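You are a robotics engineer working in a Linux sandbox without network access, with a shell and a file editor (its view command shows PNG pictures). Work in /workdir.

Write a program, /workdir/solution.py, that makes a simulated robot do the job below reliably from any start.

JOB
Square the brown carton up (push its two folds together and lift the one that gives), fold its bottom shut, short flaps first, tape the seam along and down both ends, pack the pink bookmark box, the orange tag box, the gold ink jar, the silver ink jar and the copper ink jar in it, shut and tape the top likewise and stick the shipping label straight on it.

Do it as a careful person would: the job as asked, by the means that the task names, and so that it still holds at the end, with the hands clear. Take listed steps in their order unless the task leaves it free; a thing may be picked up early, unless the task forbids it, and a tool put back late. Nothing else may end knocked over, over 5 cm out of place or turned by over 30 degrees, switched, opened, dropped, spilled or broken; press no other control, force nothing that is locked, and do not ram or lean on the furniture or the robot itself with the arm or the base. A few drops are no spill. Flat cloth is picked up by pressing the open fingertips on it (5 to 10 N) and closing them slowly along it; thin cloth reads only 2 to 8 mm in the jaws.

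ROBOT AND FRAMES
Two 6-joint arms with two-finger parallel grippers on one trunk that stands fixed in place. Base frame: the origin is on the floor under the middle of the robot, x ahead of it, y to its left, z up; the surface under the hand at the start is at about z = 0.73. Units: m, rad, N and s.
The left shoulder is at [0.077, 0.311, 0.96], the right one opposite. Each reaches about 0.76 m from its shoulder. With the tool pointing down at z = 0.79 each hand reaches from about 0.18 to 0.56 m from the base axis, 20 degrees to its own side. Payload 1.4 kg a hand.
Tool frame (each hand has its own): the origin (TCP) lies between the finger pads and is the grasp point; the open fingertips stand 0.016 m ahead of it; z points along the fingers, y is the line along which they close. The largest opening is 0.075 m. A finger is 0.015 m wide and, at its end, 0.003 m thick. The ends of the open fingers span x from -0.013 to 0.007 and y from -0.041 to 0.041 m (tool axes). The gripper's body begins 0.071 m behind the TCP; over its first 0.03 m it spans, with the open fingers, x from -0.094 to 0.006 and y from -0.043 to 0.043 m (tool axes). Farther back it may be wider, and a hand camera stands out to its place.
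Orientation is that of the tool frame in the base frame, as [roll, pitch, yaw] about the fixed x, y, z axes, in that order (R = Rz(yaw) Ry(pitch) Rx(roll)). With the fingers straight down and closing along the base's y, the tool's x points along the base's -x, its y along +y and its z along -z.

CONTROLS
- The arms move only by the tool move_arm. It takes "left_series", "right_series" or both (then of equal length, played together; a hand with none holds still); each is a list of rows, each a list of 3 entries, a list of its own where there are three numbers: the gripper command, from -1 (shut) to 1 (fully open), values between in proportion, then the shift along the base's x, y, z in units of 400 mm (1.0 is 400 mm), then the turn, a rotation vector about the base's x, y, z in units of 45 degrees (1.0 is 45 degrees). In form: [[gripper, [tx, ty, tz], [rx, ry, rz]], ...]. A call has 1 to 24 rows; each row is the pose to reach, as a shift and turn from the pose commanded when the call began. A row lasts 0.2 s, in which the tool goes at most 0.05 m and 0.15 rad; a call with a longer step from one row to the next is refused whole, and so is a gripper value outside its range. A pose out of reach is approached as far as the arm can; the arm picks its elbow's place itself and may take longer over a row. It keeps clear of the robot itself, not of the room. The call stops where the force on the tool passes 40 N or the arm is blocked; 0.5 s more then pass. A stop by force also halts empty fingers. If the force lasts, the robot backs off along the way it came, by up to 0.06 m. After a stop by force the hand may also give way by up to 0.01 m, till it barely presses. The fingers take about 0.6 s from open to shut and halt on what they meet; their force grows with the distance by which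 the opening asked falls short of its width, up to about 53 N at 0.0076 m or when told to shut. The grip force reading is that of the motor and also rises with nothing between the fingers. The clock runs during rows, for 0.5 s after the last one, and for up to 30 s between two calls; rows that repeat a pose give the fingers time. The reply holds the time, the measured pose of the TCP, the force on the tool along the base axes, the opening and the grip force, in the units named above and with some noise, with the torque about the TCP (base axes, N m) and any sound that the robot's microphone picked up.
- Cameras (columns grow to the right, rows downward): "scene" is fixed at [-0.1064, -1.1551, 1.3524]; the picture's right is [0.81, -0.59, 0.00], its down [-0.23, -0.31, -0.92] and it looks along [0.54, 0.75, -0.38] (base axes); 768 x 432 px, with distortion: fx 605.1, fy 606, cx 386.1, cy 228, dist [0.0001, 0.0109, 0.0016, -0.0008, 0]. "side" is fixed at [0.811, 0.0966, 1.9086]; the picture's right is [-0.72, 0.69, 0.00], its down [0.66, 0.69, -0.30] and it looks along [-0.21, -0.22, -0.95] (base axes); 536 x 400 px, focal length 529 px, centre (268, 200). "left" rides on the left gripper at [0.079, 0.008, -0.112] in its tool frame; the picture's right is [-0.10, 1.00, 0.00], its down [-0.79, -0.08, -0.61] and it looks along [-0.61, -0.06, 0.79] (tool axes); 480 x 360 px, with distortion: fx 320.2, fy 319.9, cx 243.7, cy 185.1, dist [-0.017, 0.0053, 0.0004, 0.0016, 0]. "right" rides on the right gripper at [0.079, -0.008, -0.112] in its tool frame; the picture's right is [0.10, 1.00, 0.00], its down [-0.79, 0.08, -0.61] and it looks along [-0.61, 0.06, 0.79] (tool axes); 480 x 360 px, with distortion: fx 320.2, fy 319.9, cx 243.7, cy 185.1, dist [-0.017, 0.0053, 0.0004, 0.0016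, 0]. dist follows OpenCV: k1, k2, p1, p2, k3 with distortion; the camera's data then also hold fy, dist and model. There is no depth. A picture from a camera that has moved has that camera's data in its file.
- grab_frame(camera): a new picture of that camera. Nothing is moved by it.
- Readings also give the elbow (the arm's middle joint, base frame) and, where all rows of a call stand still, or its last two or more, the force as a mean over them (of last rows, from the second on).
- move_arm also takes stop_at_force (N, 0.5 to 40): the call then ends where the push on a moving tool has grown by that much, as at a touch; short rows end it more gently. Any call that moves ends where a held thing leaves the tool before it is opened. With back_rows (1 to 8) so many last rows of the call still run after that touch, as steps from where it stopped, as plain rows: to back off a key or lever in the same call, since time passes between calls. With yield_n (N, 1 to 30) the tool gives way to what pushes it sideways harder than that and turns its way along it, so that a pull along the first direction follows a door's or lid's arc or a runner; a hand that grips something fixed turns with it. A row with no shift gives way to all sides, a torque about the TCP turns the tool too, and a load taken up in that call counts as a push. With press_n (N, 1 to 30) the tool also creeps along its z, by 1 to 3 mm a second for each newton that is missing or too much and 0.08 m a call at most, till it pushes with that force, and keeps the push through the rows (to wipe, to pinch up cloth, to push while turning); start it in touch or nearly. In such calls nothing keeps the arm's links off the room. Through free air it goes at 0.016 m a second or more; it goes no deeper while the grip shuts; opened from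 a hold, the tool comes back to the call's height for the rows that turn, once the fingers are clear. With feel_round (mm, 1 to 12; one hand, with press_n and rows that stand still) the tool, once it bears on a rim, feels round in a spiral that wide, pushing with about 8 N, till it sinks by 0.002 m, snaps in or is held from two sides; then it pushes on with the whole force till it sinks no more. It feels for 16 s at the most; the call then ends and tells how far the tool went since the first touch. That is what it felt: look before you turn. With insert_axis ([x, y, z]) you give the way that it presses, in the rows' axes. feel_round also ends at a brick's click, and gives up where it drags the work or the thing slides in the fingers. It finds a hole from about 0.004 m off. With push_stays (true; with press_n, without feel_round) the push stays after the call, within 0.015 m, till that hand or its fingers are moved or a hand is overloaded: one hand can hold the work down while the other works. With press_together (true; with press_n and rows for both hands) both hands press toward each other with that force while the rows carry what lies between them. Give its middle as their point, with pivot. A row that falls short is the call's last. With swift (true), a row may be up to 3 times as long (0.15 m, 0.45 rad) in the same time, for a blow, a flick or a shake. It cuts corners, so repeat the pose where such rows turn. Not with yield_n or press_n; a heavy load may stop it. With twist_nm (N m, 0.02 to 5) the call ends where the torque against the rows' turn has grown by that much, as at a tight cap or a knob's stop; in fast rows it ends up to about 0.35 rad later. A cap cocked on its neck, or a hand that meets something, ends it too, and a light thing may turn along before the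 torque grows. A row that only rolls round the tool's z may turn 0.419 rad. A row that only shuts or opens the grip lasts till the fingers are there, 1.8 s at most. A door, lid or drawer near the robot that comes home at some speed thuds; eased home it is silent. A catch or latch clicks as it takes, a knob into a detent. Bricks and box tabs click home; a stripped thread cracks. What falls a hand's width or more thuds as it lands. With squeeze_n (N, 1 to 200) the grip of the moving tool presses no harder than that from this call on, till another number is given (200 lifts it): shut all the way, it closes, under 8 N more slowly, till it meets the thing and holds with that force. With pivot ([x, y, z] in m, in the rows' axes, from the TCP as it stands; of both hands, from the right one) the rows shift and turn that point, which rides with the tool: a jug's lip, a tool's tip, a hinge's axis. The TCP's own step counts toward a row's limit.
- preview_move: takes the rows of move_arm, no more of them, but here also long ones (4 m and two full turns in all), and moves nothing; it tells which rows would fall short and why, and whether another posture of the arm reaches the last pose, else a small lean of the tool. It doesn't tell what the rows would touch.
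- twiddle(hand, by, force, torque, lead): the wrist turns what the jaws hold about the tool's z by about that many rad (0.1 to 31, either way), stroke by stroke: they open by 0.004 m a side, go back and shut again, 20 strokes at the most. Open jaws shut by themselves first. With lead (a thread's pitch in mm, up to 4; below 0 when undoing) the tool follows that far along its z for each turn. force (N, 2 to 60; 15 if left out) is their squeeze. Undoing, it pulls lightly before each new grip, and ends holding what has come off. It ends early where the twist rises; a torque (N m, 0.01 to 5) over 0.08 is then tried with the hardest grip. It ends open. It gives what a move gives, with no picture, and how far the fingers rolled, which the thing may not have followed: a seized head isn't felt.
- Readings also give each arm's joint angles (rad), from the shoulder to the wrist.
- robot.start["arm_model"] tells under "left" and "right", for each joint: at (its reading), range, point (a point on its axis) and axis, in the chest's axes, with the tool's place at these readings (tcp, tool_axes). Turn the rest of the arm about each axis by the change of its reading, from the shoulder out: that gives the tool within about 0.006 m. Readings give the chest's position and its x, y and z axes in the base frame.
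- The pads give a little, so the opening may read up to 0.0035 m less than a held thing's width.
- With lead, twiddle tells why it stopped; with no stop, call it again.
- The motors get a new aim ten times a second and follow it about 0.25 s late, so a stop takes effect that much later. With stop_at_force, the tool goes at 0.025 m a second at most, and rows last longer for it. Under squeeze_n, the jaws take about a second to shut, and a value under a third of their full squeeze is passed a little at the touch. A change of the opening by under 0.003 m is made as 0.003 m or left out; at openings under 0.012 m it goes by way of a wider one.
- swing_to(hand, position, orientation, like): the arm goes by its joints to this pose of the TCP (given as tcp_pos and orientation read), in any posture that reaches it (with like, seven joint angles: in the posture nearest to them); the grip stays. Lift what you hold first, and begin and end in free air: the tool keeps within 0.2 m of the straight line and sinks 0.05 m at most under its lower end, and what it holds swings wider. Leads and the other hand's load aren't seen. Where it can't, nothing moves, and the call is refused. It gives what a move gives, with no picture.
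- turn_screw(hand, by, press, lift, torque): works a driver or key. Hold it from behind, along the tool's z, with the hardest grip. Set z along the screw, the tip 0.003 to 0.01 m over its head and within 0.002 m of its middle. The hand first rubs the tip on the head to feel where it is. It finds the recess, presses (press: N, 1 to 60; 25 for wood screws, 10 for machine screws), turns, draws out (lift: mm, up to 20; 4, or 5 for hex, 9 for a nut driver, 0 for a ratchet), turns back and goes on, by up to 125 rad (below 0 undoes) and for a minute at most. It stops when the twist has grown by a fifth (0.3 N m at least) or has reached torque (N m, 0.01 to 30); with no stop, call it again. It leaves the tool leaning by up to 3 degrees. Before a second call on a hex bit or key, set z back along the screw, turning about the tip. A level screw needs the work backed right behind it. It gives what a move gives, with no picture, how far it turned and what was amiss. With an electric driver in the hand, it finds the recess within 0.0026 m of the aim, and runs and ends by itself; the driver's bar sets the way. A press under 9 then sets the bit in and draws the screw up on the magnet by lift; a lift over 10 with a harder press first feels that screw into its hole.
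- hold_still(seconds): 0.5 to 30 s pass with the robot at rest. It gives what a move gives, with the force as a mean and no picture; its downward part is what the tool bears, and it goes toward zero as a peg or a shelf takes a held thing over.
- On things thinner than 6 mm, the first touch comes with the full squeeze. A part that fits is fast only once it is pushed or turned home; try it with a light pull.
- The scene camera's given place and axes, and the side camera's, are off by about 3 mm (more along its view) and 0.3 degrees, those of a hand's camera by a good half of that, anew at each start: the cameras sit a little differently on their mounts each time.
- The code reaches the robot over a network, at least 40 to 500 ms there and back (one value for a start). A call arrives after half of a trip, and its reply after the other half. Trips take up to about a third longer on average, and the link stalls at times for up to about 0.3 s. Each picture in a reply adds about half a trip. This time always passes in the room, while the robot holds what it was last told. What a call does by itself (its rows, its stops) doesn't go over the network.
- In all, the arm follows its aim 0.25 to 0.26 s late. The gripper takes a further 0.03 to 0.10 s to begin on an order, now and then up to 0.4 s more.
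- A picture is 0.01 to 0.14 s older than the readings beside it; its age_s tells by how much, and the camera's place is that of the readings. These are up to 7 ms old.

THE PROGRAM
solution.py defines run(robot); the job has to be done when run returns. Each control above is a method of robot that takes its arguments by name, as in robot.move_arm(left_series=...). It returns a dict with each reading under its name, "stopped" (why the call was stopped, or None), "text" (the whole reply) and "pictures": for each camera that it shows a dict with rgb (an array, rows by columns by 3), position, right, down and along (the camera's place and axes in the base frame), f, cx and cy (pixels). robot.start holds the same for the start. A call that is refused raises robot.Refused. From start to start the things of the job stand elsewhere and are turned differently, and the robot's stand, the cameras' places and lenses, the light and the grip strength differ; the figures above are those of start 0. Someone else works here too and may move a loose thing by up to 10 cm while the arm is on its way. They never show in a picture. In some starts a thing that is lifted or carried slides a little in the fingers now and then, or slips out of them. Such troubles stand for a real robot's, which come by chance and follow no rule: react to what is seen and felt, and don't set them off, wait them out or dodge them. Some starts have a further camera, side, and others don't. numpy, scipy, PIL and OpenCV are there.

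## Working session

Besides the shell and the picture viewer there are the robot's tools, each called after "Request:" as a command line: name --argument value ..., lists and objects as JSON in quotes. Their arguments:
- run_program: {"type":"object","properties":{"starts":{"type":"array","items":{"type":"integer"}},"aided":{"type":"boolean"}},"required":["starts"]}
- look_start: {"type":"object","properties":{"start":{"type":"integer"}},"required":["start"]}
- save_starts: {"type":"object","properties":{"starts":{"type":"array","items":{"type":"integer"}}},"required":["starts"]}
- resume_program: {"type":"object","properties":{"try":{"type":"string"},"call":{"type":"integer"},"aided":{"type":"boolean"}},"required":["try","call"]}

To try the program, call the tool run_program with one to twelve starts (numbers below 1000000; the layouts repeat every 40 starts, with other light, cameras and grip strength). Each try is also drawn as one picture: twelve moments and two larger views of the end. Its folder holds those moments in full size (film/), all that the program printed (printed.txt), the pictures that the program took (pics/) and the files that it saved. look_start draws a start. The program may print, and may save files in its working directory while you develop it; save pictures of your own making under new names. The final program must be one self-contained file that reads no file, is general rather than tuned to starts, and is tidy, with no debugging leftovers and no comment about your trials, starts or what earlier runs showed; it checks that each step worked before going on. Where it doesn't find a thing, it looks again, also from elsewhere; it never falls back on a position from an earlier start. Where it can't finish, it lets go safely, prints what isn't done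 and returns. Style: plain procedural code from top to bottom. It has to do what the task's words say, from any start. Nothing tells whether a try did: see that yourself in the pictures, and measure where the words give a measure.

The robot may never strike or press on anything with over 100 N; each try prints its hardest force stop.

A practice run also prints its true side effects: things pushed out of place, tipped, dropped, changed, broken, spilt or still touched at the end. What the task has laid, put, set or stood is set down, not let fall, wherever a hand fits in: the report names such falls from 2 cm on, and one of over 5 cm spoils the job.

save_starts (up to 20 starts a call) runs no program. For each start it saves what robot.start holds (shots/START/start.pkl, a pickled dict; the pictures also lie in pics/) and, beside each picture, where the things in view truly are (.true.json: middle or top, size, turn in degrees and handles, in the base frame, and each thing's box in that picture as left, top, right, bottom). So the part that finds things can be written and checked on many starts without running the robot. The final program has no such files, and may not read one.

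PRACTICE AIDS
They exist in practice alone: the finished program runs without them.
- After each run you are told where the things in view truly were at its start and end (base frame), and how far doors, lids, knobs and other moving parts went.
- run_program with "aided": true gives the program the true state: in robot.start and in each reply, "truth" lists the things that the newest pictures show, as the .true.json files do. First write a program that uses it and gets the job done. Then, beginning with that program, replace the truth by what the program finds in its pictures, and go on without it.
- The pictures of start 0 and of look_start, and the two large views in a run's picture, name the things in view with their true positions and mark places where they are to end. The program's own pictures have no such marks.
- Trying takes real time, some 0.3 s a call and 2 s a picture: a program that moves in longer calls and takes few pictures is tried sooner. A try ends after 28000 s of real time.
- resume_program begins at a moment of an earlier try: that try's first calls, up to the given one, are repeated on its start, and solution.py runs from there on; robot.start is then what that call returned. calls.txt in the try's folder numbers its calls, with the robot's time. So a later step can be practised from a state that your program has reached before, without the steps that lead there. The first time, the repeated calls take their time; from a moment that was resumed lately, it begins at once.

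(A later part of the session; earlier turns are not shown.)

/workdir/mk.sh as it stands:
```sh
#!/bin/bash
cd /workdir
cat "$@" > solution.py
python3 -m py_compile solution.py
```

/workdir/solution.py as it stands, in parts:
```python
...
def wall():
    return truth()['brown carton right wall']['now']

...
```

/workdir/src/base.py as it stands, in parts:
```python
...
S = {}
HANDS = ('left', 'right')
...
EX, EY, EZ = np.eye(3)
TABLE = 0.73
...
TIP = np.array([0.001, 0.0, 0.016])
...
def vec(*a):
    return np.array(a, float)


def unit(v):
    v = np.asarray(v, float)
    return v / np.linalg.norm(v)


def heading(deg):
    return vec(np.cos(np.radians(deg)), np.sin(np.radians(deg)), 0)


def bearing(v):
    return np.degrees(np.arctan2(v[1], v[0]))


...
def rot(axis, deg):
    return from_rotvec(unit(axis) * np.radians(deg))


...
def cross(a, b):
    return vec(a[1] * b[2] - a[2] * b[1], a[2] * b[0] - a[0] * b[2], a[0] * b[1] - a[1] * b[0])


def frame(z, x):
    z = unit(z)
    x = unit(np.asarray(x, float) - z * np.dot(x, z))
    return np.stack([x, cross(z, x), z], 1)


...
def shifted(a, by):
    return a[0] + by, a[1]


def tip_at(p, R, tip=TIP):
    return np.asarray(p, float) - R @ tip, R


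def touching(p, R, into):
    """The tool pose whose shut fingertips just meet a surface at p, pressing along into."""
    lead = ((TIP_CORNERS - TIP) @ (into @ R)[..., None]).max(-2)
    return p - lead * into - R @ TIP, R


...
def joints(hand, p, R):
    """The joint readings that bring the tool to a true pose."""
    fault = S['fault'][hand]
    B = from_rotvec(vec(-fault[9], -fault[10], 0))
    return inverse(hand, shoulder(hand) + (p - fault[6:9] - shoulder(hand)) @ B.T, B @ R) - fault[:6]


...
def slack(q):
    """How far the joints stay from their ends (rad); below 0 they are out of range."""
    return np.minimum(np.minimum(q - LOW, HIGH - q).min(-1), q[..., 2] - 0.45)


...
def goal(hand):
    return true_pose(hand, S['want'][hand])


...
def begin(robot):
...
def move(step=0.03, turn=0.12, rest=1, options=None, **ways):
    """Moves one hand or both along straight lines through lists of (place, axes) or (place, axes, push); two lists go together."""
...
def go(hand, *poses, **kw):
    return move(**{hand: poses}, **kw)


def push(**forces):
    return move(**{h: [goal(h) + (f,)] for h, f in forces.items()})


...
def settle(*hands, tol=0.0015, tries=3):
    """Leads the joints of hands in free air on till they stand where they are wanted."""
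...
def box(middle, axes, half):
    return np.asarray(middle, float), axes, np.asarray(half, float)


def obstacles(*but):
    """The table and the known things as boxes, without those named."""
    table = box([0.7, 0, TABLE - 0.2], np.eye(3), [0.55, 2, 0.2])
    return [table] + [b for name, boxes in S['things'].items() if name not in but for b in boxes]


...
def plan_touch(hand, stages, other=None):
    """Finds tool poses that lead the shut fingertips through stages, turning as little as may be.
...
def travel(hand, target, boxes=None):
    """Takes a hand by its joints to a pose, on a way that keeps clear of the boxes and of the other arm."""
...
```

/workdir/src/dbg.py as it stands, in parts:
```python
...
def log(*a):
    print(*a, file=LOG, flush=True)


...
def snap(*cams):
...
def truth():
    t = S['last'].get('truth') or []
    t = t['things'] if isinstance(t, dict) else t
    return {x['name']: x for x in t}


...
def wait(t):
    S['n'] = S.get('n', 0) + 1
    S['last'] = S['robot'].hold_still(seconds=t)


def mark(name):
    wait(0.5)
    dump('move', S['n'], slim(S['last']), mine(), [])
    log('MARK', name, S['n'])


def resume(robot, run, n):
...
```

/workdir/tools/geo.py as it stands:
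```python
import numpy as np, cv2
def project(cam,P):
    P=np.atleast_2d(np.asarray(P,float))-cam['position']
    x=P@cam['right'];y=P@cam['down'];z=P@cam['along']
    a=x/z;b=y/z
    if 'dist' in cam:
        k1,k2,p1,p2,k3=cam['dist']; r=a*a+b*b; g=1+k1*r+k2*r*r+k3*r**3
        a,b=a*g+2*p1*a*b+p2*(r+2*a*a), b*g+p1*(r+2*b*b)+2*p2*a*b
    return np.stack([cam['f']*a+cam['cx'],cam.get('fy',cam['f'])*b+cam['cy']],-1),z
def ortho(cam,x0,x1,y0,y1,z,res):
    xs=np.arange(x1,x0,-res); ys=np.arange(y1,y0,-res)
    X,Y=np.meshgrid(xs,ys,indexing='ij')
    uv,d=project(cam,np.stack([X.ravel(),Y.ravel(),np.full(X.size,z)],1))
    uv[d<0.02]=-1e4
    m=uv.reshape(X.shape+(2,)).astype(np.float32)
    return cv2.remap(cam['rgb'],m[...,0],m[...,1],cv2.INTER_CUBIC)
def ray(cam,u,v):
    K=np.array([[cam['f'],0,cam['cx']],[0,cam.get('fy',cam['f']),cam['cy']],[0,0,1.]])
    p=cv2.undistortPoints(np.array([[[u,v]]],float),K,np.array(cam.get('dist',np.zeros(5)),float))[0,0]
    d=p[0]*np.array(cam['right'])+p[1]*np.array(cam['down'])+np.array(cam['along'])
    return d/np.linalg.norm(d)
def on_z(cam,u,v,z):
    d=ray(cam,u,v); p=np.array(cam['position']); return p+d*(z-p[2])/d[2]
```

```bash
cd /workdir && cat > src/carton.py <<'EOF'


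# ---------------------------------------------------------------- the carton's model

LONG, WIDE, TALL, CARD, FLAP = 0.22, 0.15, 0.101, 0.0035, 0.0763


def carton(middle, axes, opened, flaps):
    """Axes: along the long walls, across them, bottom to top. Flaps: four at the bottom, four at the top, in degrees inward."""
    return {'middle': np.asarray(middle, float), 'axes': axes, 'opened': float(opened), 'flaps': np.asarray(flaps, float)}


def folds(c):
    """The middles of the four folds; wall k runs from fold k to the next, and walls 0 and 2 are the long ones."""
    u, v, _ = c['axes'].T
    half = WIDE / 2 * (np.sin(np.radians(c['opened'])) * v - np.cos(np.radians(c['opened'])) * u)
    return c['middle'] + np.array([-LONG / 2 * u - half, LONG / 2 * u - half, LONG / 2 * u + half, -LONG / 2 * u + half])


def hinge(c, k):
    """Middle of the hinge of flap k, with the directions along it, out of the wall and out of the carton's end."""
    a, b = folds(c)[[k % 4, (k + 1) % 4]]
    along, end = unit(b - a), c['axes'][:, 2] * (1 if k > 3 else -1)
    out = cross(along, c['axes'][:, 2])
    return (a + b) / 2 + out * CARD / 2 + end * (0.047 if k % 2 else 0.051), along, out, end


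def flap_frame(c, k, angle=None):
    """The hinge of flap k, the direction from it to the flap's edge and the flap's outer normal."""
    at, _, out, end = hinge(c, k)
    a = np.radians(c['flaps'][k] if angle is None else angle)
    return at, np.cos(a) * end - np.sin(a) * out, np.cos(a) * out + np.sin(a) * end


def plates(c):
    """The four walls and the eight flaps as boxes."""
    walls, flaps = [], []
    for k in range(8):
        at, along, out, end = hinge(c, k)
        _, reach, normal = flap_frame(c, k)
        half = (WIDE if k % 2 else LONG) / 2
        flaps.append(box(at + reach * FLAP / 2, np.stack([along, reach, normal], 1), [half - 0.003, FLAP / 2, CARD / 2]))
        if k < 4:
            walls.append(box(at - end * ((at - c['middle']) @ end), np.stack([along, end, out], 1), [half, TALL / 2, CARD / 2]))
    return walls + flaps


def moved(c, turn=np.eye(3), about=None, by=0):
    about = c['middle'] if about is None else about
    return dict(c, middle=about + turn @ (c['middle'] - about) + by, axes=turn @ c['axes'])


def corners(boxes):
    signs = np.array([[x, y, z] for x in (-1, 1) for y in (-1, 1) for z in (-1, 1)])
    return np.vstack([middle + (signs * half) @ axes.T for middle, axes, half in boxes])


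def on_table(c):
    return moved(c, by=(TABLE - corners(plates(c))[:, 2].min()) * EZ)


def note_carton(c):
    S['carton'], S['things']['carton'] = c, plates(c)
EOF
cat > exp/common.py <<'EOF'


def fault37():
    S['fault']['right'] = np.r_[np.radians([-0.2,-0.4,1.4,1.1,-0.8,5.7]), .0105-.0002,0,-.0007, np.radians([-.2,-.35])]
    S['fault']['left'] = np.r_[np.radians([0.6,2.0,-0.9,4.9,-2.0,8.2]), .0155-.001,.001,-.001, np.radians([-.35,-1.4])]

def lean(az, tilt):
    a, t = np.radians([az, tilt])
    return vec(np.cos(a) * np.sin(t), np.sin(a) * np.sin(t), -np.cos(t))

SIDES = ('front', 'left', 'back', 'right')

def true_carton(*cams):
    """the carton in its own labelling, from the truth"""
    t = dict(truth())
    for cam in cams:
        snap(cam); t.update(truth())
    c = S.get('own') or carton([0, 0, 0], np.eye(3), 2, np.zeros(8))
    c = carton([0, 0, 0], np.eye(3), c['opened'], c['flaps'].copy())
    for n, s, o in (('back', -1, 180), ('left', 1, 0), ('right', 1, 0)):
        if 'brown carton %s wall' % n in t: c['opened'] = o + s * t['brown carton %s wall' % n]['now']
    names = ['brown carton %s wall' % s for s in SIDES] + ['brown carton %s %s flap' % (s, e) for e in ('bottom', 'top') for s in SIDES]
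    names[0] = 'brown carton'
    for k in range(8):
        if names[4 + k] in t: c['flaps'][k] = t[names[4 + k]]['now']
    P, Q = [], []
    for i, (n, b) in enumerate(zip(names, plates(c))):
        if n in t:
            P.append(b[0]); Q.append(t[n]['centre'])
            if i > 3: P.append(hinge(c, i - 4)[0]); Q.append(t[n]['pivot'])
    P, Q = np.array(P), np.array(Q)
    R = Rotation.align_vectors(Q - Q.mean(0), P - P.mean(0))[0].as_matrix()
    c.update(axes=R, middle=Q.mean(0) - R @ P.mean(0))
    S['own'] = c
    log('   > #%d carton' % S.get('n', 0), (c['middle'] * 1000).round(0), 'u', R[:, 0].round(2), 'w', R[:, 2].round(2), 'open %.0f' % c['opened'], c['flaps'].round(0), 'fit %.1f n%d' % (1000 * np.abs(P @ R.T + c['middle'] - Q).max(), len(P)))
    return c

def yawed(deg):
    return rot(EZ, deg)

def true_things(t):
    for n, k in (('pink bookmark box', 'pink'), ('orange tag box', 'orange'), ('gold ink jar', 'gold'), ('silver ink jar', 'silver'), ('copper ink jar', 'copper')):
        if n in t: S['things'][k] = [box(t[n]['centre'], yawed(t[n]['yaw']), vec(*t[n]['size']) / 2)]

def things37():
    S['things'].update(pink=[box([.385,.105,.746], yawed(-90), [.08,.028,.012])], orange=[box([.47,.105,.75], yawed(-90), [.055,.0275,.016])],
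        gold=[box([.548,.169,.754], np.eye(3), [.02,.02,.02])], silver=[box([.548,.105,.754], np.eye(3), [.02,.02,.02])], copper=[box([.548,.041,.754], np.eye(3), [.02,.02,.02])],
        tray=[box([.465,.105,.735], np.eye(3), [.125,.1,.005])], feeder=[box([.70,.04,.768], np.eye(3), [.075,.05,.038])],
        gun=[box([.569,-.545,.758], yawed(10), [.056,.056,.028]), box([.45,-.59,.755], yawed(10), [.07,.012,.02]), box([.66,-.57,.758], yawed(10), [.03,.03,.028])],
        board=[box([.85,-.2,.85], np.eye(3), [.1,.25,.15])])
EOF
cat > src/square.py <<'EOF'


# ---------------------------------------------------------------- squaring the carton up

def square_up():
    c = S['carton']
    u, _, w = c['axes'].T
    near, far = folds(c)[[1, 3]] * vec(1, 1, 0) + TABLE * EZ
    stop, lifter, face = rot(w, -20) @ rot(u, -5) @ frame(-EZ, -w), rot(w, -14) @ frame(-EZ, u), vec(0.007, 0, 0.016)
    S['point']['right'] = face

    def at(gap, height, rise):
        return dict(left=[touching(near + gap * u + height * EZ, stop, -EZ)], right=[tip_at(far - gap * u + rise * EZ, lifter, face)])

    for hand, way in at(0.02, 0.04, 0.04).items():
        S['grip'][hand] = -1
        travel(hand, way[0])
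    move(**at(0.014, 0.008, 0.01), step=0.015)
    settle('left', 'right', tries=2)
    move(**at(0.014, -0.004, 0.001), step=0.003)
    push(left=-3 * EZ)
    move(**at(0.001, -0.002, 0.001), step=0.003)
    push(left=-8 * u - 3 * EZ, right=6 * u)
    go('right', *at(0, 0, 0.024)['right'], step=0.005)
    for force in (14, 18, 22, 26):
        push(left=-force * u - (3 + force / 5) * EZ, right=force * u)
        true_carton('scene')

    def arc(deg, slide=0, lean=0, force=None):
        a = np.radians(deg)
        force = np.interp(deg, [15, 20, 25, 30, 40, 50, 60, 75], [26, 22, 18, 15, 10, 7, 5, 4]) if force is None else force
        foot = near - slide * u
        top = foot - LONG * u + WIDE * (np.sin(a) * EZ - np.cos(a) * u)
        down = min(np.tan(0.6 * a), WIDE * np.sin(a) / (LONG + WIDE * np.cos(a))) if deg < 90 else 0.7
        left = touching(foot + 0.001 * u + (lean * 0.022 - 0.002) * EZ, rot(w, -42 * lean) @ stop, -EZ)
        right = tip_at(top - 0.002 * EZ - 0.003 * u, rot(w, -16 * lean) @ lifter, face)
        return dict(left=[left + (-force * u - (slide == 0) * (2 + force / 5) * EZ,)], right=[right + (force * (u - down * EZ),)])

    for deg in (15, 20, 25, 30, 40, 50, 60, 75):
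        move(**arc(deg), step=0.01, rest=0)
        if deg in (20, 30, 50, 75): true_carton('scene')
    move(**arc(75, 0.08), step=0.01, rest=0)
    true_carton('scene')
    move(**arc(85, 0.08, 1), step=0.01, rest=0)
    true_carton('scene')
    for deg in (100, 115, 125, 135):
        move(**arc(deg, 0.08, 1), step=0.01, rest=0)
    wait(1)
    true_carton('scene')
    for deg in (120, 105, 90, 75):
        move(**arc(deg, 0.08, 1, 0), step=0.01, rest=0)
    true_carton('scene')
    move(left=[shifted(goal('left'), 0.04 * u + 0.03 * EZ)], right=[shifted(goal('right'), 0.02 * EZ - 0.03 * u)])
    S['point']['right'] = TIP
EOF
cat > exp/a1.py <<'EOF'

def run(robot):
    begin(robot); fault37(); things37()
    note_carton(true_carton())
    square_up()
    note_carton(true_carton('scene'))
    mark('squared')
EOF
./mk.sh src/base.py src/dbg.py src/carton.py exp/common.py src/square.py exp/a1.py && python3 tools/dry.py 37 && cut -c1-150 /tmp/dry/log.txt | head -20
```

```text
dry ok 48 calls 49 s
   > #0 carton [ 460. -230.  736.] u [-0.  1.  0.] w [ 1.  0. -0.] open 2 [ 0.  0.  0. -0.  0.  0.  0.  0.] fit 0.5 n14
travel left 0.003 [0.239 0.031]
  #1 l [461. -35. 769.] e [  1. -10.  -2.] F [-1. -0. -1.] w0 
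travel right 0.003 [0.133 0.031]
  #2 r [ 453. -439.  759.] e [ -7.  -4. -11.] F [-0.  0. -0.] w0 
  #3 l [462. -39. 737.] e [ 2. -8. -3.] F [-1. -0. -1.] w0 
  #3 r [ 454. -427.  730.] e [ -6.   1. -10.] F [-0.  0. -0.] w0 
  #4 l [457. -18. 743.] e [-3. 13.  4.] F [-1. -0. -1.] w0 
  #4 r [ 468. -431.  756.] e [ 8. -2. 16.] F [-0.  0. -0.] w0 
  #5 l [460. -39. 738.] e [ 0. -8. -1.] F [-1. -0. -1.] w0 
  #5 r [ 456. -428.  732.] e [-4.  1. -8.] F [-0.  0. -0.] w0 
  #6 l [456. -36. 720.] e [-4. -5. -7.] F [-1. -0. -1.] w0 
  #6 r [ 454. -427.  720.] e [ -6.   2. -11.] F [-0.  0. -0.] w0 
  #7 l [447. -26. 707.] e [-13.   5. -21.] F [-1. -0. -1.] w0 
  #8 l [448. -36. 711.] e [-12.   8. -18.] F [-1. -0. -1.] w0 
  #8 r [ 462. -417.  734.] e [ 2. -1.  3.] F [-0.  0. -0.] w0 
  #9 l [451. -87. 734.] e [ -9. -42.   4.] F [-1. -0. -1.] w0 
  #9 r [ 454. -381.  731.] e [-6. 35.  0.] F [-0.  0. -0.] w0 
  #10 r [ 459. -381.  762.] e [-1. 33.  8.] F [-0.  0. -0.] w0 
  #11 l [ 444. -114.  739.] e [-16. -70.  10.] F [-1. -0. -1.] w0 
```

Request:
run_program --starts '[37]' --aided true

```text
start 37: the program ran to its end; ended at 56 s after 48 calls; force stops 0; side effects: none; picture: runs/029_start37/film.png
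truly, at the start (base frame, m): brown carton middle [0.46, -0.155, 0.732], turned -90.0 degrees; pink bookmark box middle [0.385, 0.105, 0.746], turned -90.0 degrees; brown carton inside top [0.415, -0.155, 0.808], turned -90.0 degrees; orange tag box middle [0.47, 0.105, 0.75], turned -90.0 degrees; gold ink jar middle [0.548, 0.169, 0.754], turned -90.0 degrees; silver ink jar middle [0.548, 0.105, 0.754], turned -90.0 degrees; copper ink jar middle [0.548, 0.041, 0.754], turned -90.0 degrees; shipping label middle [0.677, 0.04, 0.805], turned -90.0 degrees; brown carton left bottom flap middle [0.375, -0.12, 0.738], turned to 0.0 degrees (shut 90.0, open 0.0); brown carton front bottom flap middle [0.371, -0.155, 0.732], turned to 0.0 degrees (shut 90.0, open 0.0); brown carton left wall middle [0.46, -0.12, 0.738], turned to 2.0 degrees (shut 90.0, open 0.0); brown carton back bottom flap middle [0.371, -0.305, 0.741], turned to 0.0 degrees (shut 90.0, open 0.0); brown carton right bottom flap middle [0.375, -0.34, 0.734], turned to -0.0 degrees (shut 90.0, open 0.0); brown carton back wall middle [0.46, -0.305, 0.741], turned to 178.0 degrees (shut 90.0, open 0.0); brown carton left top flap middle [0.545, -0.12, 0.738], turned to 0.0 degrees (shut 90.0, open 0.0); brown carton right wall middle [0.46, -0.34, 0.734], turned to 2.0 degrees (shut 90.0, open 0.0)
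truly, at the end (base frame, m): brown carton middle [0.457, -0.244, 0.732], turned -89.0 degrees; pink bookmark box middle [0.385, 0.105, 0.746], turned -90.0 degrees; brown carton inside top [0.412, -0.244, 0.808], turned -89.0 degrees; orange tag box middle [0.47, 0.105, 0.75], turned -90.0 degrees; gold ink jar middle [0.548, 0.169, 0.754], turned -90.0 degrees; silver ink jar middle [0.548, 0.105, 0.754], turned -90.0 degrees; copper ink jar middle [0.548, 0.041, 0.754], turned -90.0 degrees; shipping label middle [0.677, 0.04, 0.805], turned -90.0 degrees; brown carton left wall middle [0.456, -0.15, 0.807], turned to 76.2 degrees (shut 90.0, open 0.0); brown carton right wall middle [0.459, -0.373, 0.806], turned to 76.2 degrees (shut 90.0, open 0.0); brown carton left top flap middle [0.541, -0.148, 0.807], turned to 0.1 degrees (shut 90.0, open 0.0); brown carton left bottom flap middle [0.371, -0.151, 0.807], turned to 0.0 degrees (shut 90.0, open 0.0); brown carton back wall middle [0.458, -0.279, 0.881], turned to 103.8 degrees (shut 90.0, open 0.0); brown carton right bottom flap middle [0.374, -0.374, 0.806], turned to -0.0 degrees (shut 90.0, open 0.0); brown carton right top flap middle [0.544, -0.372, 0.806], turned to -0.0 degrees (shut 90.0, open 0.0); brown carton back bottom flap middle [0.369, -0.28, 0.881], turned to 0.0 degrees (shut 90.0, open 0.0)
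truly, parts that move: brown carton left bottom flap turns from 90 (shut) to 0 (open) degrees: 0 at the start, 0 to 0 on the way, 0 at the end; brown carton front bottom flap turns from 90 (shut) to 0 (open) degrees: 0 at the start, 0 to 0 on the way, 0 at the end; brown carton left wall turns from 90 (shut) to 0 (open) degrees: 2 at the start, 2 to 135 on the way, 76.2 at the end; brown carton back bottom flap turns from 90 (shut) to 0 (open) degrees: 0 at the start, 0 to 0 on the way, 0 at the end; brown carton right bottom flap turns from 90 (shut) to 0 (open) degrees: -0 at the start, -0 to -0 on the way, -0 at the end; brown carton back wall turns from 90 (shut) to 0 (open) degrees: 178 at the start, 45 to 178 on the way, 103.8 at the end; brown carton left top flap turns from 90 (shut) to 0 (open) degrees: 0 at the start, 0 to 0.1 on the way, 0.1 at the end; brown carton right wall turns from 90 (shut) to 0 (open) degrees: 2 at the start, 2 to 135 on the way, 76.2 at the end
```

```bash
cd /workdir && cut -c1-150 $(ls -d runs/* | tail -1)/log.txt
```

```text
   > #0 carton [ 460. -230.  736.] u [-0.  1.  0.] w [ 1.  0. -0.] open 2 [ 0.  0.  0. -0.  0.  0.  0.  0.] fit 0.5 n14
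travel left 0.003 [0.239 0.031]
  #1 l [461. -30. 776.] e [ 1. -5.  5.] F [-6.  3.  1.] w0 
travel right 0.003 [0.133 0.031]
  #2 r [ 459. -437.  773.] e [-1. -2.  3.] F [-0.  1.  1.] w0 
  #3 l [467. -36. 747.] e [ 7. -5.  8.] F [-1.  1.  1.] w0 
  #3 r [ 460. -431.  742.] e [-0. -2.  2.] F [ 1. -2.  2.] w0 
  #4 l [455. -27. 733.] e [-5.  4. -6.] F [ 1. -0.  1.] w0 
  #4 r [ 461. -429.  740.] e [ 1. -0. -0.] F [-2.  0.  1.] w0 
  #5 l [455. -27. 733.] e [-5.  4. -6.] F [-2.  2.  0.] w0 
  #6 l [461. -31. 732.] e [ 1. -0.  5.] F [1. 0. 1.] w0 
  #6 r [ 462. -429.  732.] e [2. 0. 1.] F [-1. -0.  2.] w0 
  #7 l [462. -31. 730.] e [ 2. -0.  3.] F [0. 2. 7.] w0 
  #8 l [461. -32. 731.] e [ 1. 12.  2.] F [-3.  4.  5.] w0 
  #8 r [ 463. -423.  731.] e [ 3. -7.  0.] F [ 3. -3.  2.] w0 
  #9 l [461. -46. 732.] e [ 1. -2.  3.] F [-2. 10.  6.] w0 
  #9 r [ 464. -413.  731.] e [4. 3. 0.] F [ 2. -6. -1.] w0 
  #10 r [ 459. -412.  750.] e [-1.  3. -4.] F [-0. -7. -2.] w0 
  #11 l [461. -48. 732.] e [ 1. -4.  3.] F [-4. 17.  7.] w0 
  #11 r [ 458. -408.  752.] e [-2.  6. -2.] F [  0. -14.  -2.] w0 
   > #12 carton [ 457. -228.  746.] u [ 0.01  1.   -0.06] w [ 1.   -0.01  0.  ] open 2 [ 0.  0.  0. -0.  0.  0.  0. -0.] fit 0.7 n12
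  #13 l [461. -50. 733.] e [ 1. -6.  4.] F [-2. 20.  9.] w0 
  #13 r [ 459. -407.  752.] e [-2.  8. -2.] F [  1. -17.  -1.] w0 
   > #14 carton [ 458. -228.  747.] u [ 0.01  1.   -0.06] w [ 1.   -0.01  0.  ] open 2 [ 0.  0.  0. -0.  0.  0.  0. -0.] fit 0.7 n12
  #15 l [461. -51. 733.] e [ 1. -7.  4.] F [ 1. 19.  9.] w0 
  #15 r [ 458. -404.  753.] e [-2. 11. -1.] F [  1. -20.  -0.] w0 
   > #16 carton [ 457. -228.  748.] u [0.01 1.   0.  ] w [ 1.   -0.01  0.  ] open 11 [ 0.  0.  0. -0.  0.  0.  0. -0.] fit 0.7 n12
  #17 l [461. -53. 734.] e [ 1. -9.  4.] F [-2. 26.  9.] w0 
  #17 r [ 459. -402.  757.] e [-1. 13.  3.] F [  1. -22.   2.] w0 
   > #18 carton [ 457. -227.  749.] u [0.01 1.   0.  ] w [ 1.   -0.01  0.  ] open 12 [ 0.  0.  0. -0.  0.  0.  0. -0.] fit 0.8 n12
  #19 l [461. -53. 734.] e [ 1. -9.  5.] F [-3. 28.  8.] w0 
  #19 r [ 458. -400.  764.] e [-2. 13. -2.] F [  0. -22.   2.] w0 
  #20 l [461. -51. 734.] e [ 1. -7.  4.] F [-3. 22.  7.] w0 
  #20 r [ 458. -397.  777.] e [-2. 12. -2.] F [ -1. -19.   3.] w0 
   > #21 carton [ 457. -224.  760.] u [0.01 1.   0.  ] w [ 1.   -0.01  0.  ] open 20 [ 0.  0.  0. -0.  0.  0.  0. -0.] fit 0.8 n12
  #22 l [461. -50. 733.] e [ 1. -6.  4.] F [-2. 18.  7.] w0 
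  #22 r [ 457. -394.  789.] e [-3. 10. -2.] F [  0. -16.   3.] w0 
  #23 l [461. -49. 733.] e [ 1. -5.  4.] F [-1. 14.  6.] w0 
  #23 r [ 458. -389.  801.] e [-2.  9. -2.] F [ -1. -13.   2.] w0 
   > #24 carton [ 457. -219.  772.] u [0.01 1.   0.  ] w [ 1.   -0.01  0.  ] open 31 [ 0.  0.  0. -0.  0.  0.  0. -0.] fit 0.8 n12
  #25 l [461. -47. 733.] e [ 1. -3.  3.] F [ 0. 10.  6.] w0 
  #25 r [ 458. -376.  824.] e [-2.  7. -0.] F [-2. -9.  4.] w0 
  #26 l [461. -45. 732.] e [ 1. -1.  3.] F [-4.  9.  6.] w0 
  #26 r [ 459. -358.  843.] e [-1.  6.  1.] F [-2. -6.  2.] w0 
   > #27 carton [ 458. -202.  793.] u [0.01 1.   0.01] w [ 1.   -0.01  0.  ] open 52 [ 0.  0.  0. -0.  0.  0.  0. -0.] fit 0.8 n12
  #28 l [462. -45. 732.] e [ 2. -1.  3.] F [-2.  6.  4.] w0 
  #28 r [ 460. -339.  857.] e [-0.  4. -0.] F [-1. -6.  2.] w0 
  #29 l [461. -44. 732.] e [ 1. -0.  3.] F [-4.  6.  4.] w0 
  #29 r [ 461. -304.  873.] e [ 1.  3. -0.] F [ 0. -3.  2.] w0 
   > #30 carton [ 458. -174.  808.] u [0.01 1.   0.01] w [ 1.   -0.01  0.  ] open 77 [ 0.  0.  0. -0.  0.  0.  0. -0.] fit 0.7 n12
  #31 l [ 480. -121.  743.] e [20.  3. 14.] F [-4.  9.  2.] w0 
  #31 r [ 457. -379.  869.] e [-3.  7. -3.] F [-5. -1.  2.] w0 
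   > #32 carton [ 462. -245.  805.] u [0.06 1.   0.  ] w [ 1.   -0.06  0.  ] open 74 [ 0.  0.  0. -0.  0.  0.  0. -0.] fit 0.7 n14
  #33 l [ 457. -121.  736.] e [ -3.   3. -16.] F [ 1.  1. -0.] w0 
  #33 r [ 460. -349.  876.] e [ 0. 12. -1.] F [ 2. -2.  4.] w0 
   > #34 carton [ 457. -234.  813.] u [0.01 1.   0.04] w [ 1.   -0.01  0.  ] open 92 [ 0.  0.  0. -0.  0.  0.  0. -0.] fit 0.8 n14
  #35 l [ 457. -125.  743.] e [-4. -1. -9.] F [ 1.  1. -0.] w0 
  #35 r [ 459. -310.  871.] e [-1. 12. -5.] F [-4. -2. -0.] w0 
  #36 l [ 457. -125.  744.] e [-3. -1. -8.] F [ 2. -0. -0.] w0 
  #36 r [ 456. -268.  854.] e [-4. 17. -9.] F [-4. -2. -0.] w0 
  #37 l [ 456. -125.  745.] e [-4. -1. -7.] F [ 1.  2. -1.] w0 
  #37 r [ 458. -251.  847.] e [-2. 11. -3.] F [-5. -6.  2.] w0 
  #38 l [ 456. -121.  742.] e [ -4.   3. -10.] F [ 1.  4. -4.] w0 
  #38 r [ 461. -245.  845.] e [ 0. -3. 11.] F [-5. -7.  8.] w0 
   > #40 carton [ 456. -187.  797.] u [-0.01  1.    0.07] w [1.   0.01 0.  ] open 135 [ 0.  0.  0. -0.  0.  0.  0. -0.] fit 0.8 n14
  #41 l [ 458. -118.  741.] e [ -3.   6. -11.] F [-2.  0.  0.] w0 
  #41 r [ 460. -271.  857.] e [-0.  2. -1.] F [3. 2. 1.] w0 
  #42 l [ 457. -118.  741.] e [ -3.   6. -11.] F [0. 0. 1.] w0 
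  #42 r [ 462. -307.  874.] e [2. 3. 2.] F [4. 2. 3.] w0 
  #43 l [ 457. -118.  741.] e [ -3.   6. -11.] F [-0. -0.  0.] w0 
  #43 r [ 462. -351.  883.] e [ 2. -3.  5.] F [4. 0. 3.] w0 
  #44 l [ 457. -118.  741.] e [ -3.   6. -11.] F [-0.  0.  1.] w0 
  #44 r [ 462. -393.  878.] e [ 2. -6.  6.] F [2. 0. 3.] w0 
   > #45 carton [ 457. -261.  806.] u [-0.01  1.    0.  ] w [1.   0.01 0.  ] open 76 [ 0.  0.  0. -0.  0.  0.  0. -0.] fit 0.7 n14
  #46 l [460. -81. 777.] e [ 0.  3. -4.] F [ 2. -2. -2.] w0 
  #46 r [ 459. -420.  893.] e [-1. -3.  0.] F [-2.  1. -2.] w0 
   > #47 carton [ 458. -261.  806.] u [-0.01  1.    0.  ] w [ 1.    0.01 -0.  ] open 76 [ 0.  0.  0. -0.  0.  0.  0. -0.] fit 0.6 n14
MARK squared 48
```

```bash
cd /workdir && cat tools/k2.py; cat exp/g1.py | head -40
```

```text
exec(open('tools/k1.py').read().split("if __name__")[0])
def gunpose(p,s,al,ga,sg):
    a,g=np.radians([al,ga])
    G=np.stack([-EZ*np.cos(a)+s*np.sin(a),s*np.cos(a)+EZ*np.sin(a),cross(s,EZ)],1)
    R=G@frame(vec(np.sin(g),0,-np.cos(g)),sg*vec(np.cos(g),0,np.sin(g)))
    return tip_at(p+G@(vec(-.078,-.025,-.012)-ROLLER),R)
def path(c,psi,top,ga,sg):
    s=az(psi); o=vec(*c,top)
    return [gunpose(o+s*d+EZ*z,s,al,ga,sg) for d,z,al in [(.14,-.06,5),(.1255,0,10),(.1135,.02,15),(0,.012,45),(-.1135,.012,55),(-.135,-.06,58),(-.135,-.06,25)]]
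if __name__=='__main__':
  for sg in (1,-1):
    for ga in (0,15,30,45,60):
        res=[]
        for cx in (.34,.38,.42,.46,.5,.54):
          for cy in (-.3,-.22,-.14,-.06):
            for psi in range(-180,180,15):
                Q=np.array([joints('right',*g) for top in (.906,.838) for g in path((cx,cy),psi,top,ga,sg)])
                res.append((round(min(slack(q) for q in Q),2),cx,cy,psi))
        res.sort(reverse=True); print(sg,ga,[tuple(float(x) for x in r) for r in res[:6]], sum(r[0]>.1 for r in res))

def run(robot):
    resume(robot, '025_start37', 76); S['last'] = robot.start; S['n'] = 77
    for h in HANDS: S['push'][h] = S['push'][h] * 0
    p, R = goal('left'); go('left', (p + vec(0, .02, .02), R), (p + vec(-.02, .04, .12), R))
    p, R = goal('right'); go('right', (p + vec(0, -.04, .02), R))
    S['grip']['right'] = 1
    for t, d, dist, pref in (([.65, -.51, .78], lean(0, 28), .19, -EY), ([.56, -.535, .78], lean(0, 10), .22, -EY), ([.45, -.57, .77], [0.01, 0, -1], .22, -EY),
                       ([.47, -.57, .755], lean(-70, 50), .2, None), ([.65, -.51, .76], lean(-60, 45), .2, None), ([.45, -.57, .755], lean(10, 45), .22, None)):
        g = view_pose('right', t, dist, d, prefer=pref)
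        p, R = goal('right')
        swing('right', g, .15); settle('right'); snap('right')
    log(truth().get('red tape gun'))
```

```bash
cd /workdir && cat > tools/k3.py <<'EOF'
exec(open('tools/t.py').read())
S['fault']={h:np.zeros(11) for h in HANDS}
ROLLER=vec(.104,-.051,0)
def gunpose(p,s,al,ga,sg,gx=-.078):
    a,g=np.radians([al,ga])
    G=np.stack([-EZ*np.cos(a)+s*np.sin(a),s*np.cos(a)+EZ*np.sin(a),cross(s,EZ)],1)
    R=G@frame(vec(np.sin(g),0,-np.cos(g)),sg*vec(np.cos(g),0,np.sin(g)))
    return tip_at(p+G@(vec(gx,-.025,-.012)-ROLLER),R)
def path(c,psi,top,ga,sg):
    s=heading(psi); o=vec(*c,top)
    return [gunpose(o+s*d+EZ*z,s,al,ga,sg) for d,z,al in [(.14,-.06,5),(.1255,0,10),(.1135,.02,15),(0,.012,45),(-.1135,.012,55),(-.135,-.06,58),(-.135,-.06,25)]]
if __name__=='__main__':
  for sg in (1,-1):
   for top in (.91,.836):
    for ga in (0,15,30,45,60):
        res=[]
        for cx in (.34,.38,.42,.46,.5,.54):
          for cy in (-.3,-.22,-.14,-.06):
            for psi in range(-180,180,15):
                P=path((cx,cy),psi,top,ga,sg)
                Q=joints('right',np.array([p for p,R in P]),np.array([R for p,R in P]))
                res.append((round(slack(Q).min(),2),cx,cy,psi))
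        res.sort(reverse=True); print(sg,top,ga,[tuple(float(x) for x in r) for r in res[:4]], sum(r[0]>.15 for r in res))
EOF
python3 tools/k3.py
```

```text
1 0.91 0 [(0.67, 0.54, -0.06, -75.0), (0.64, 0.54, -0.14, -75.0), (0.63, 0.54, -0.22, -90.0), (0.6, 0.5, -0.06, -75.0)] 96
1 0.91 15 [(0.75, 0.54, -0.06, -45.0), (0.75, 0.5, -0.06, -45.0), (0.69, 0.54, -0.14, -60.0), (0.69, 0.54, -0.22, -60.0)] 93
1 0.91 30 [(0.62, 0.46, -0.06, -30.0), (0.58, 0.5, -0.14, -45.0), (0.56, 0.54, -0.22, -60.0), (0.56, 0.5, -0.3, -60.0)] 88
1 0.91 45 [(0.41, 0.42, -0.06, -30.0), (0.4, 0.5, -0.22, -60.0), (0.4, 0.46, -0.14, -45.0), (0.39, 0.46, -0.06, -45.0)] 37
1 0.91 60 [(0.08, 0.38, -0.14, -30.0), (0.05, 0.42, -0.22, -45.0), (0.05, 0.42, -0.3, -60.0), (0.02, 0.38, -0.22, -30.0)] 0
1 0.836 0 [(0.4, 0.54, -0.06, -75.0), (0.39, 0.54, -0.06, -60.0), (0.39, 0.54, -0.14, -75.0), (0.34, 0.5, -0.06, -60.0)] 33
1 0.836 15 [(0.63, 0.54, -0.06, -60.0), (0.6, 0.54, -0.14, -60.0), (0.59, 0.5, -0.14, -60.0), (0.58, 0.54, -0.22, -75.0)] 79
1 0.836 30 [(0.67, 0.54, -0.14, -45.0), (0.65, 0.5, -0.06, -30.0), (0.64, 0.54, -0.3, -60.0), (0.62, 0.54, -0.06, -45.0)] 89
1 0.836 45 [(0.5, 0.42, -0.06, -15.0), (0.48, 0.5, -0.22, -45.0), (0.48, 0.46, -0.06, -30.0), (0.48, 0.46, -0.14, -30.0)] 71
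1 0.836 60 [(0.45, 0.34, -0.06, -15.0), (0.43, 0.46, -0.3, -60.0), (0.43, 0.42, -0.22, -45.0), (0.41, 0.46, -0.14, -45.0)] 30
-1 0.91 0 [(-0.99, 0.34, -0.3, -30.0), (-1.0, 0.54, -0.06, 0.0), (-1.0, 0.54, -0.06, -15.0), (-1.0, 0.54, -0.06, -30.0)] 0
-1 0.91 15 [(0.07, 0.34, -0.06, 15.0), (0.05, 0.38, -0.14, 0.0), (-0.06, 0.42, -0.14, 0.0), (-0.06, 0.42, -0.22, -15.0)] 0
-1 0.91 30 [(-0.1, 0.34, -0.06, 15.0), (-0.12, 0.42, -0.06, 0.0), (-0.19, 0.46, -0.14, -15.0), (-0.19, 0.38, -0.06, 0.0)] 0
-1 0.91 45 [(-0.31, 0.46, -0.14, -15.0), (-0.31, 0.42, -0.06, 0.0), (-0.32, 0.5, -0.22, -30.0), (-0.36, 0.46, -0.22, -15.0)] 0
-1 0.91 60 [(-0.44, 0.38, -0.22, -15.0), (-0.45, 0.34, -0.14, 0.0), (-0.46, 0.38, -0.3, -30.0), (-0.49, 0.38, -0.14, 0.0)] 0
-1 0.836 0 [(-0.78, 0.34, -0.3, -30.0), (-0.81, 0.34, -0.22, -15.0), (-0.93, 0.38, -0.3, -30.0), (-0.95, 0.34, -0.14, 0.0)] 0
-1 0.836 15 [(0.0, 0.38, -0.22, -15.0), (0.0, 0.38, -0.3, -30.0), (0.0, 0.34, -0.14, 0.0), (-0.03, 0.38, -0.14, 0.0)] 0
-1 0.836 30 [(-0.03, 0.42, -0.3, -15.0), (-0.1, 0.38, -0.14, 0.0), (-0.11, 0.38, -0.22, 0.0), (-0.13, 0.38, -0.3, -15.0)] 0
-1 0.836 45 [(-0.15, 0.38, -0.14, 15.0), (-0.19, 0.42, -0.3, -15.0), (-0.19, 0.38, -0.3, 0.0), (-0.19, 0.38, -0.3, -30.0)] 0
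-1 0.836 60 [(-0.2, 0.38, -0.22, -15.0), (-0.21, 0.38, -0.22, 15.0), (-0.23, 0.38, -0.3, 0.0), (-0.23, 0.34, -0.14, 30.0)] 0
```

```bash
cd /workdir && sed -i 's/^    wait(1)$/    wait(8)/' src/square.py && cat > src/turn.py <<'EOF'


# ---------------------------------------------------------------- turning the carton over

def clasp_spots(c, spot, across):
    """The two places on opposite walls where the fingertips meet the carton, each with the way into the wall."""
    u, v, w = c['axes'].T
    slant = unit(folds(c)[2] - folds(c)[1])
    if across == 0:
        middle, reach, normal = c['middle'] + spot[1] * slant + spot[2] * w, (LONG / 2 + CARD) * u, cross(slant, w)
    else:
        middle, reach, normal = c['middle'] + spot[0] * u + spot[2] * w, (WIDE / 2 + CARD) * v * (slant @ v), v
    return {1: (middle + reach, -normal), -1: (middle - reach, normal)}


def carry(states, spot, across, force=5):
    """Clasps the carton between the two hands' fingertips and takes them where they are in each of the states."""
    line = [c['axes'][:, across] for c in states]
    side = {'left': 1 if sum(line)[1] > 0 else -1}
    side['right'] = -side['left']
    ways, inward = {}, {}
    for hand in HANDS:
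        S['grip'][hand], stages = -1, []
        for i, c in enumerate(states):
            at, into = clasp_spots(c, spot, across)[side[hand]]
            stages.append(dict(at=at, into=into, boxes=obstacles('carton'), soft=plates(c), turn=rot(EZ, bearing(line[i]) - bearing(line[i - 1]))))
        ways[hand], cost = plan_touch(hand, stages)
        inward[hand] = [-side[hand] * d for d in line]
        log('carry', hand, round(cost, 1), [(R[:, 2].round(2), R[:, 0].round(1)) for p, R in ways[hand][::len(states) - 1]])
    for hand in HANDS:
        travel(hand, shifted(ways[hand][0], -0.025 * inward[hand][0]))
    settle(*HANDS, tries=1)
    move(**{h: [shifted(ways[h][0], -0.002 * inward[h][0])] for h in HANDS}, step=0.01, rest=0)
    move(**{h: [ways[h][0] + (force * inward[h][0],)] for h in HANDS})
    for i in range(1, len(states)):
        move(**{h: [ways[h][i] + (force * inward[h][i] + 0.5 * EZ,)] for h in HANDS}, step=0.015, turn=0.08)
        true_carton('scene')
    push(left=np.zeros(3), right=np.zeros(3))
    move(**{h: [shifted(ways[h][-1], -0.03 * inward[h][-1])] for h in HANDS}, step=0.015)
    note_carton(states[-1])


def tipping(c, spot, axis, angle, place, yaw):
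    """States of a carton that is lifted at a spot, swings about a level axis and is set down at a place, turned by yaw."""
    def state(share, swung, turned, lift):
        s = on_table(moved(c, rot(EZ, yaw * turned) @ rot(axis, angle * swung)))
        start, end = c['middle'] + c['axes'] @ spot, place + rot(EZ, yaw) @ rot(axis, angle) @ c['axes'] @ spot
        return moved(s, by=(start + (end - start) * share - s['middle'] - s['axes'] @ spot) * vec(1, 1, 0) + lift * EZ)

    return [c, state(0, 0.3, 0, 0), state(0, 0.8, 0, 0.004), state(0, 1.05, 0, 0.015), state(0.5, 1.05, 0.5, 0.015), state(1, 1.05, 1, 0.01), state(1, 1, 1, -0.004)]
EOF
cat > exp/a1.py <<'EOF'

def run(robot):
    begin(robot); fault37(); things37()
    note_carton(true_carton())
    square_up()
    note_carton(true_carton('scene'))
    mark('squared')
    c = S['carton']
    spot = vec(0, -.015, -.038)
    carry(tipping(c, spot, c['axes'][:, 0], 90, vec(.47, -.22, 0), 40), spot, 0)
    note_carton(true_carton('scene'))
    mark('tipped')
EOF
cat > exp/a2.py <<'EOF'

def run(robot):
    resume(robot, '029_start37', 48)
    c = S['carton']
    spot = vec(0, -.015, -.038)
    carry(tipping(c, spot, c['axes'][:, 0], 90, vec(.47, -.22, 0), 40), spot, 0)
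    note_carton(true_carton('scene'))
    mark('tipped')
EOF
cat > m.sh <<'EOF'
#!/bin/bash
cd /workdir; ./mk.sh src/base.py src/dbg.py src/carton.py exp/common.py $(for f in square turn flaps gun pack label; do [ -f src/$f.py ] && echo src/$f.py; done) exp/$1.py
EOF
cat > lg.sh <<'EOF'
#!/bin/bash
cd /workdir; d=$(ls -d runs/* | tail -1); echo $d; grep -E "${1:-.}" $d/log.txt | cut -c1-170 | tail -${2:-200}
EOF
chmod +x m.sh lg.sh; ./m.sh a2 && time python3 tools/dry.py 029_start37 48 && grep -E "carry|travel" /tmp/dry/log.txt
```

```text
dry ok 21 calls 77 s
carry left 0.0 [(array([ 0.19, -0.74, -0.64]), array([-0.7,  0.4, -0.6])), (array([ 0.6 , -0.47, -0.64]), array([-0.8, -0.2, -0.6]))]
carry right 0.1 [(array([ 0.72,  0.49, -0.5 ]), array([0.1, 0.6, 0.8])), (array([ 0.32,  0.81, -0.5 ]), array([-0.3,  0.6,  0.7]))]
travel left 0.003 [0.016 0.018]
travel right 0.001 [0.026 0.021]
real	0m2.938s
user	0m1.792s
sys	0m0.113s
```

```bash
cd /workdir && ./m.sh a1
```

```text
(no output)
```

Request:
run_program --starts '[37]' --aided true

```text
start 37: the program ran to its end; ended at 87 s after 69 calls; force stops 0; side effects: none; picture: runs/030_start37/film.png
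truly, at the start (base frame, m): brown carton middle [0.46, -0.155, 0.732], turned -90.0 degrees; pink bookmark box middle [0.385, 0.105, 0.746], turned -90.0 degrees; brown carton inside top [0.415, -0.155, 0.808], turned -90.0 degrees; orange tag box middle [0.47, 0.105, 0.75], turned -90.0 degrees; gold ink jar middle [0.548, 0.169, 0.754], turned -90.0 degrees; silver ink jar middle [0.548, 0.105, 0.754], turned -90.0 degrees; copper ink jar middle [0.548, 0.041, 0.754], turned -90.0 degrees; shipping label middle [0.677, 0.04, 0.805], turned -90.0 degrees; brown carton left bottom flap middle [0.375, -0.12, 0.738], turned to 0.0 degrees (shut 90.0, open 0.0); brown carton front bottom flap middle [0.371, -0.155, 0.732], turned to 0.0 degrees (shut 90.0, open 0.0); brown carton left wall middle [0.46, -0.12, 0.738], turned to 2.0 degrees (shut 90.0, open 0.0); brown carton back bottom flap middle [0.371, -0.305, 0.741], turned to 0.0 degrees (shut 90.0, open 0.0); brown carton right bottom flap middle [0.375, -0.34, 0.734], turned to -0.0 degrees (shut 90.0, open 0.0); brown carton back wall middle [0.46, -0.305, 0.741], turned to 178.0 degrees (shut 90.0, open 0.0); brown carton left top flap middle [0.545, -0.12, 0.738], turned to 0.0 degrees (shut 90.0, open 0.0); brown carton right wall middle [0.46, -0.34, 0.734], turned to 2.0 degrees (shut 90.0, open 0.0)
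truly, at the end (base frame, m): brown carton middle [0.458, -0.221, 0.732], turned -88.0 degrees; pink bookmark box middle [0.385, 0.105, 0.746], turned -90.0 degrees; brown carton inside top [0.413, -0.223, 0.808], turned -88.0 degrees; orange tag box middle [0.47, 0.105, 0.75], turned -90.0 degrees; gold ink jar middle [0.548, 0.169, 0.754], turned -90.0 degrees; silver ink jar middle [0.548, 0.105, 0.754], turned -90.0 degrees; copper ink jar middle [0.548, 0.041, 0.754], turned -90.0 degrees; shipping label middle [0.677, 0.04, 0.805], turned -90.0 degrees; brown carton back top flap middle [0.549, -0.266, 0.876], turned to 1.4 degrees (shut 90.0, open 0.0); brown carton left bottom flap middle [0.369, -0.138, 0.805], turned to 0.0 degrees (shut 90.0, open 0.0); brown carton right top flap middle [0.548, -0.354, 0.804], turned to -0.0 degrees (shut 90.0, open 0.0); brown carton back wall middle [0.46, -0.27, 0.877], turned to 109.1 degrees (shut 90.0, open 0.0); brown carton right wall middle [0.464, -0.358, 0.804], turned to 70.9 degrees (shut 90.0, open 0.0); brown carton left wall middle [0.454, -0.134, 0.805], turned to 70.9 degrees (shut 90.0, open 0.0); brown carton back bottom flap middle [0.371, -0.274, 0.877], turned to 0.0 degrees (shut 90.0, open 0.0); brown carton right bottom flap middle [0.379, -0.361, 0.804], turned to -0.0 degrees (shut 90.0, open 0.0)
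truly, parts that move: brown carton left bottom flap turns from 90 (shut) to 0 (open) degrees: 0 at the start, 0 to 0 on the way, 0 at the end; brown carton front bottom flap turns from 90 (shut) to 0 (open) degrees: 0 at the start, 0 to 0.1 on the way, 0.1 at the end; brown carton left wall turns from 90 (shut) to 0 (open) degrees: 2 at the start, 2 to 135 on the way, 70.9 at the end; brown carton back bottom flap turns from 90 (shut) to 0 (open) degrees: 0 at the start, 0 to 0 on the way, 0 at the end; brown carton right bottom flap turns from 90 (shut) to 0 (open) degrees: -0 at the start, -0 to -0 on the way, -0 at the end; brown carton back wall turns from 90 (shut) to 0 (open) degrees: 178 at the start, 45 to 178 on the way, 109.1 at the end; brown carton left top flap turns from 90 (shut) to 0 (open) degrees: 0 at the start, 0 to 0 on the way, 0 at the end; brown carton right wall turns from 90 (shut) to 0 (open) degrees: 2 at the start, 2 to 135 on the way, 70.9 at the end
```

```bash
cd /workdir && ./lg.sh . 42
```

```text
runs/030_start37
  #44 r [ 460. -392.  879.] e [ 0. -6.  7.] F [2. 0. 2.] w0 
   > #45 carton [ 457. -263.  807.] u [-0.01  1.   -0.  ] w [ 1.    0.01 -0.  ] open 78 [ 0.  0.  0. -0.  0.  0.  0. -0.] fit 0.9 n14
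  #46 l [463. -82. 775.] e [ 3.  2. -7.] F [ 2. -2. -2.] w0 
  #46 r [ 456. -420.  891.] e [-4. -3. -1.] F [ 1.  1. -1.] w0 
   > #47 carton [ 457. -263.  807.] u [-0.01  1.   -0.  ] w [ 1.    0.01 -0.  ] open 78 [ 0.  0.  0. -0.  0.  0.  0. -0.] fit 0.8 n14
MARK squared 48
carry left 0.0 [(array([ 0.19, -0.74, -0.64]), array([-0.7,  0.4, -0.6])), (array([ 0.6 , -0.47, -0.64]), array([-0.8, -0.2, -0.6]))]
carry right 0.1 [(array([ 0.72,  0.49, -0.5 ]), array([0.1, 0.6, 0.8])), (array([ 0.32,  0.81, -0.5 ]), array([-0.3,  0.6,  0.7]))]
travel left 0.003 [0.016 0.018]
  #49 l [ 416. -121.  792.] e [-2. -1. -1.] F [-4.  4.  0.] w0 
travel right 0.001 [0.026 0.022]
  #50 r [ 417. -400.  787.] e [-4.  4. -4.] F [0. 1. 1.] w0 
  #51 l [ 419. -120.  792.] e [ 1.  0. -0.] F [-2.  1.  0.] w0 
  #51 r [ 423. -406.  793.] e [ 2. -2.  1.] F [-0.  3.  2.] w0 
  #52 l [ 419. -142.  796.] e [1. 1. 4.] F [-4.  4.  1.] w0 
  #52 r [ 419. -380.  791.] e [-1.  1. -0.] F [ 0. -2. -3.] w0 
  #53 l [ 421. -152.  804.] e [ 3. -7. 11.] F [-2.  7.  2.] w0 
  #53 r [ 419. -375.  789.] e [-2.  5. -2.] F [ 1. -6. -2.] w0 
  #54 l [ 422. -162.  872.] e [  3. -18.  11.] F [ 1.  1. -2.] w0 
  #54 r [ 415. -366.  853.] e [-6. 13. -7.] F [ 0. -1. -2.] w0 
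   > #55 carton [ 457. -257.  833.] u [ 0.03  0.97 -0.24] w [ 1.   -0.03 -0.  ] open 60 [ 0.  0.  0. -0.  0.  0.  0. -0.] fit 0.7 n14
  #56 l [ 422. -164.  922.] e [  3. -20.  12.] F [ 0. -1. -2.] w0 
  #56 r [ 417. -367.  909.] e [-3. 12. -2.] F [ 0. -0. -3.] w0 
   > #57 carton [ 453. -238.  807.] u [ 0.01  1.   -0.  ] w [ 1.   -0.01  0.  ] open 75 [ 0.  0.  0. -0.  0.  0.  0. -0.] fit 0.8 n14
  #58 l [ 421. -163.  923.] e [  2. -18.   6.] F [ 0. -1. -2.] w0 
  #58 r [ 417. -365.  917.] e [-3. 13. -1.] F [-0.  0. -2.] w0 
   > #59 carton [ 453. -238.  807.] u [ 0.01  1.   -0.  ] w [ 1.   -0.01  0.  ] open 75 [ 0.  0.  0. -0.  0.  0.  0. -0.] fit 0.8 n14
  #60 l [ 405. -156.  935.] e [  7. -21.  18.] F [ 3. -2. -0.] w0 
  #60 r [ 471. -337.  921.] e [-8. 18.  4.] F [-4.  3.  0.] w0 
   > #61 carton [ 453. -238.  807.] u [0.01 1.   0.  ] w [ 1.   -0.01  0.  ] open 75 [ 0.  0.  0. -0.  0.  0.  0. -0.] fit 0.8 n14
  #62 l [ 397. -157.  932.] e [ 15. -19.  20.] F [ 3. -3.  0.] w0 
  #62 r [ 524. -300.  920.] e [-9. 18.  7.] F [-4.  3. -0.] w0 
   > #63 carton [ 453. -238.  807.] u [0.01 1.   0.  ] w [ 1.   -0.01  0.  ] open 75 [ 0.  0.  0. -0.  0.  0.  0. -0.] fit 0.8 n14
  #64 l [ 397. -157.  923.] e [ 15. -19.  31.] F [0. 1. 1.] w0 
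  #64 r [ 526. -301.  904.] e [-7. 17. 12.] F [ 0. -2.  5.] w0 
   > #65 carton [ 453. -238.  806.] u [0.01 1.   0.  ] w [ 1.   -0.01 -0.  ] open 75 [ 0.  0.  0. -0.  0.  0.  1. -0.] fit 0.8 n14
  #66 l [ 386. -143.  898.] e [ 4. -5.  6.] F [ 1. -0.  1.] w0 
  #66 r [ 531. -309.  901.] e [-2.  9.  9.] F [-4.  3.  4.] w0 
  #67 l [ 363. -115.  885.] e [ 0.  1. -6.] F [ 3. -2. -1.] w0 
  #67 r [ 553. -339.  898.] e [0. 1. 6.] F [-5.  6. -0.] w0 
   > #68 carton [ 459. -246.  804.] u [-0.04  1.   -0.  ] w [1.   0.04 0.  ] open 71 [ 0.  0.  0. -0.  0.  0.  1. -0.] fit 0.8 n14
MARK tipped 69
```

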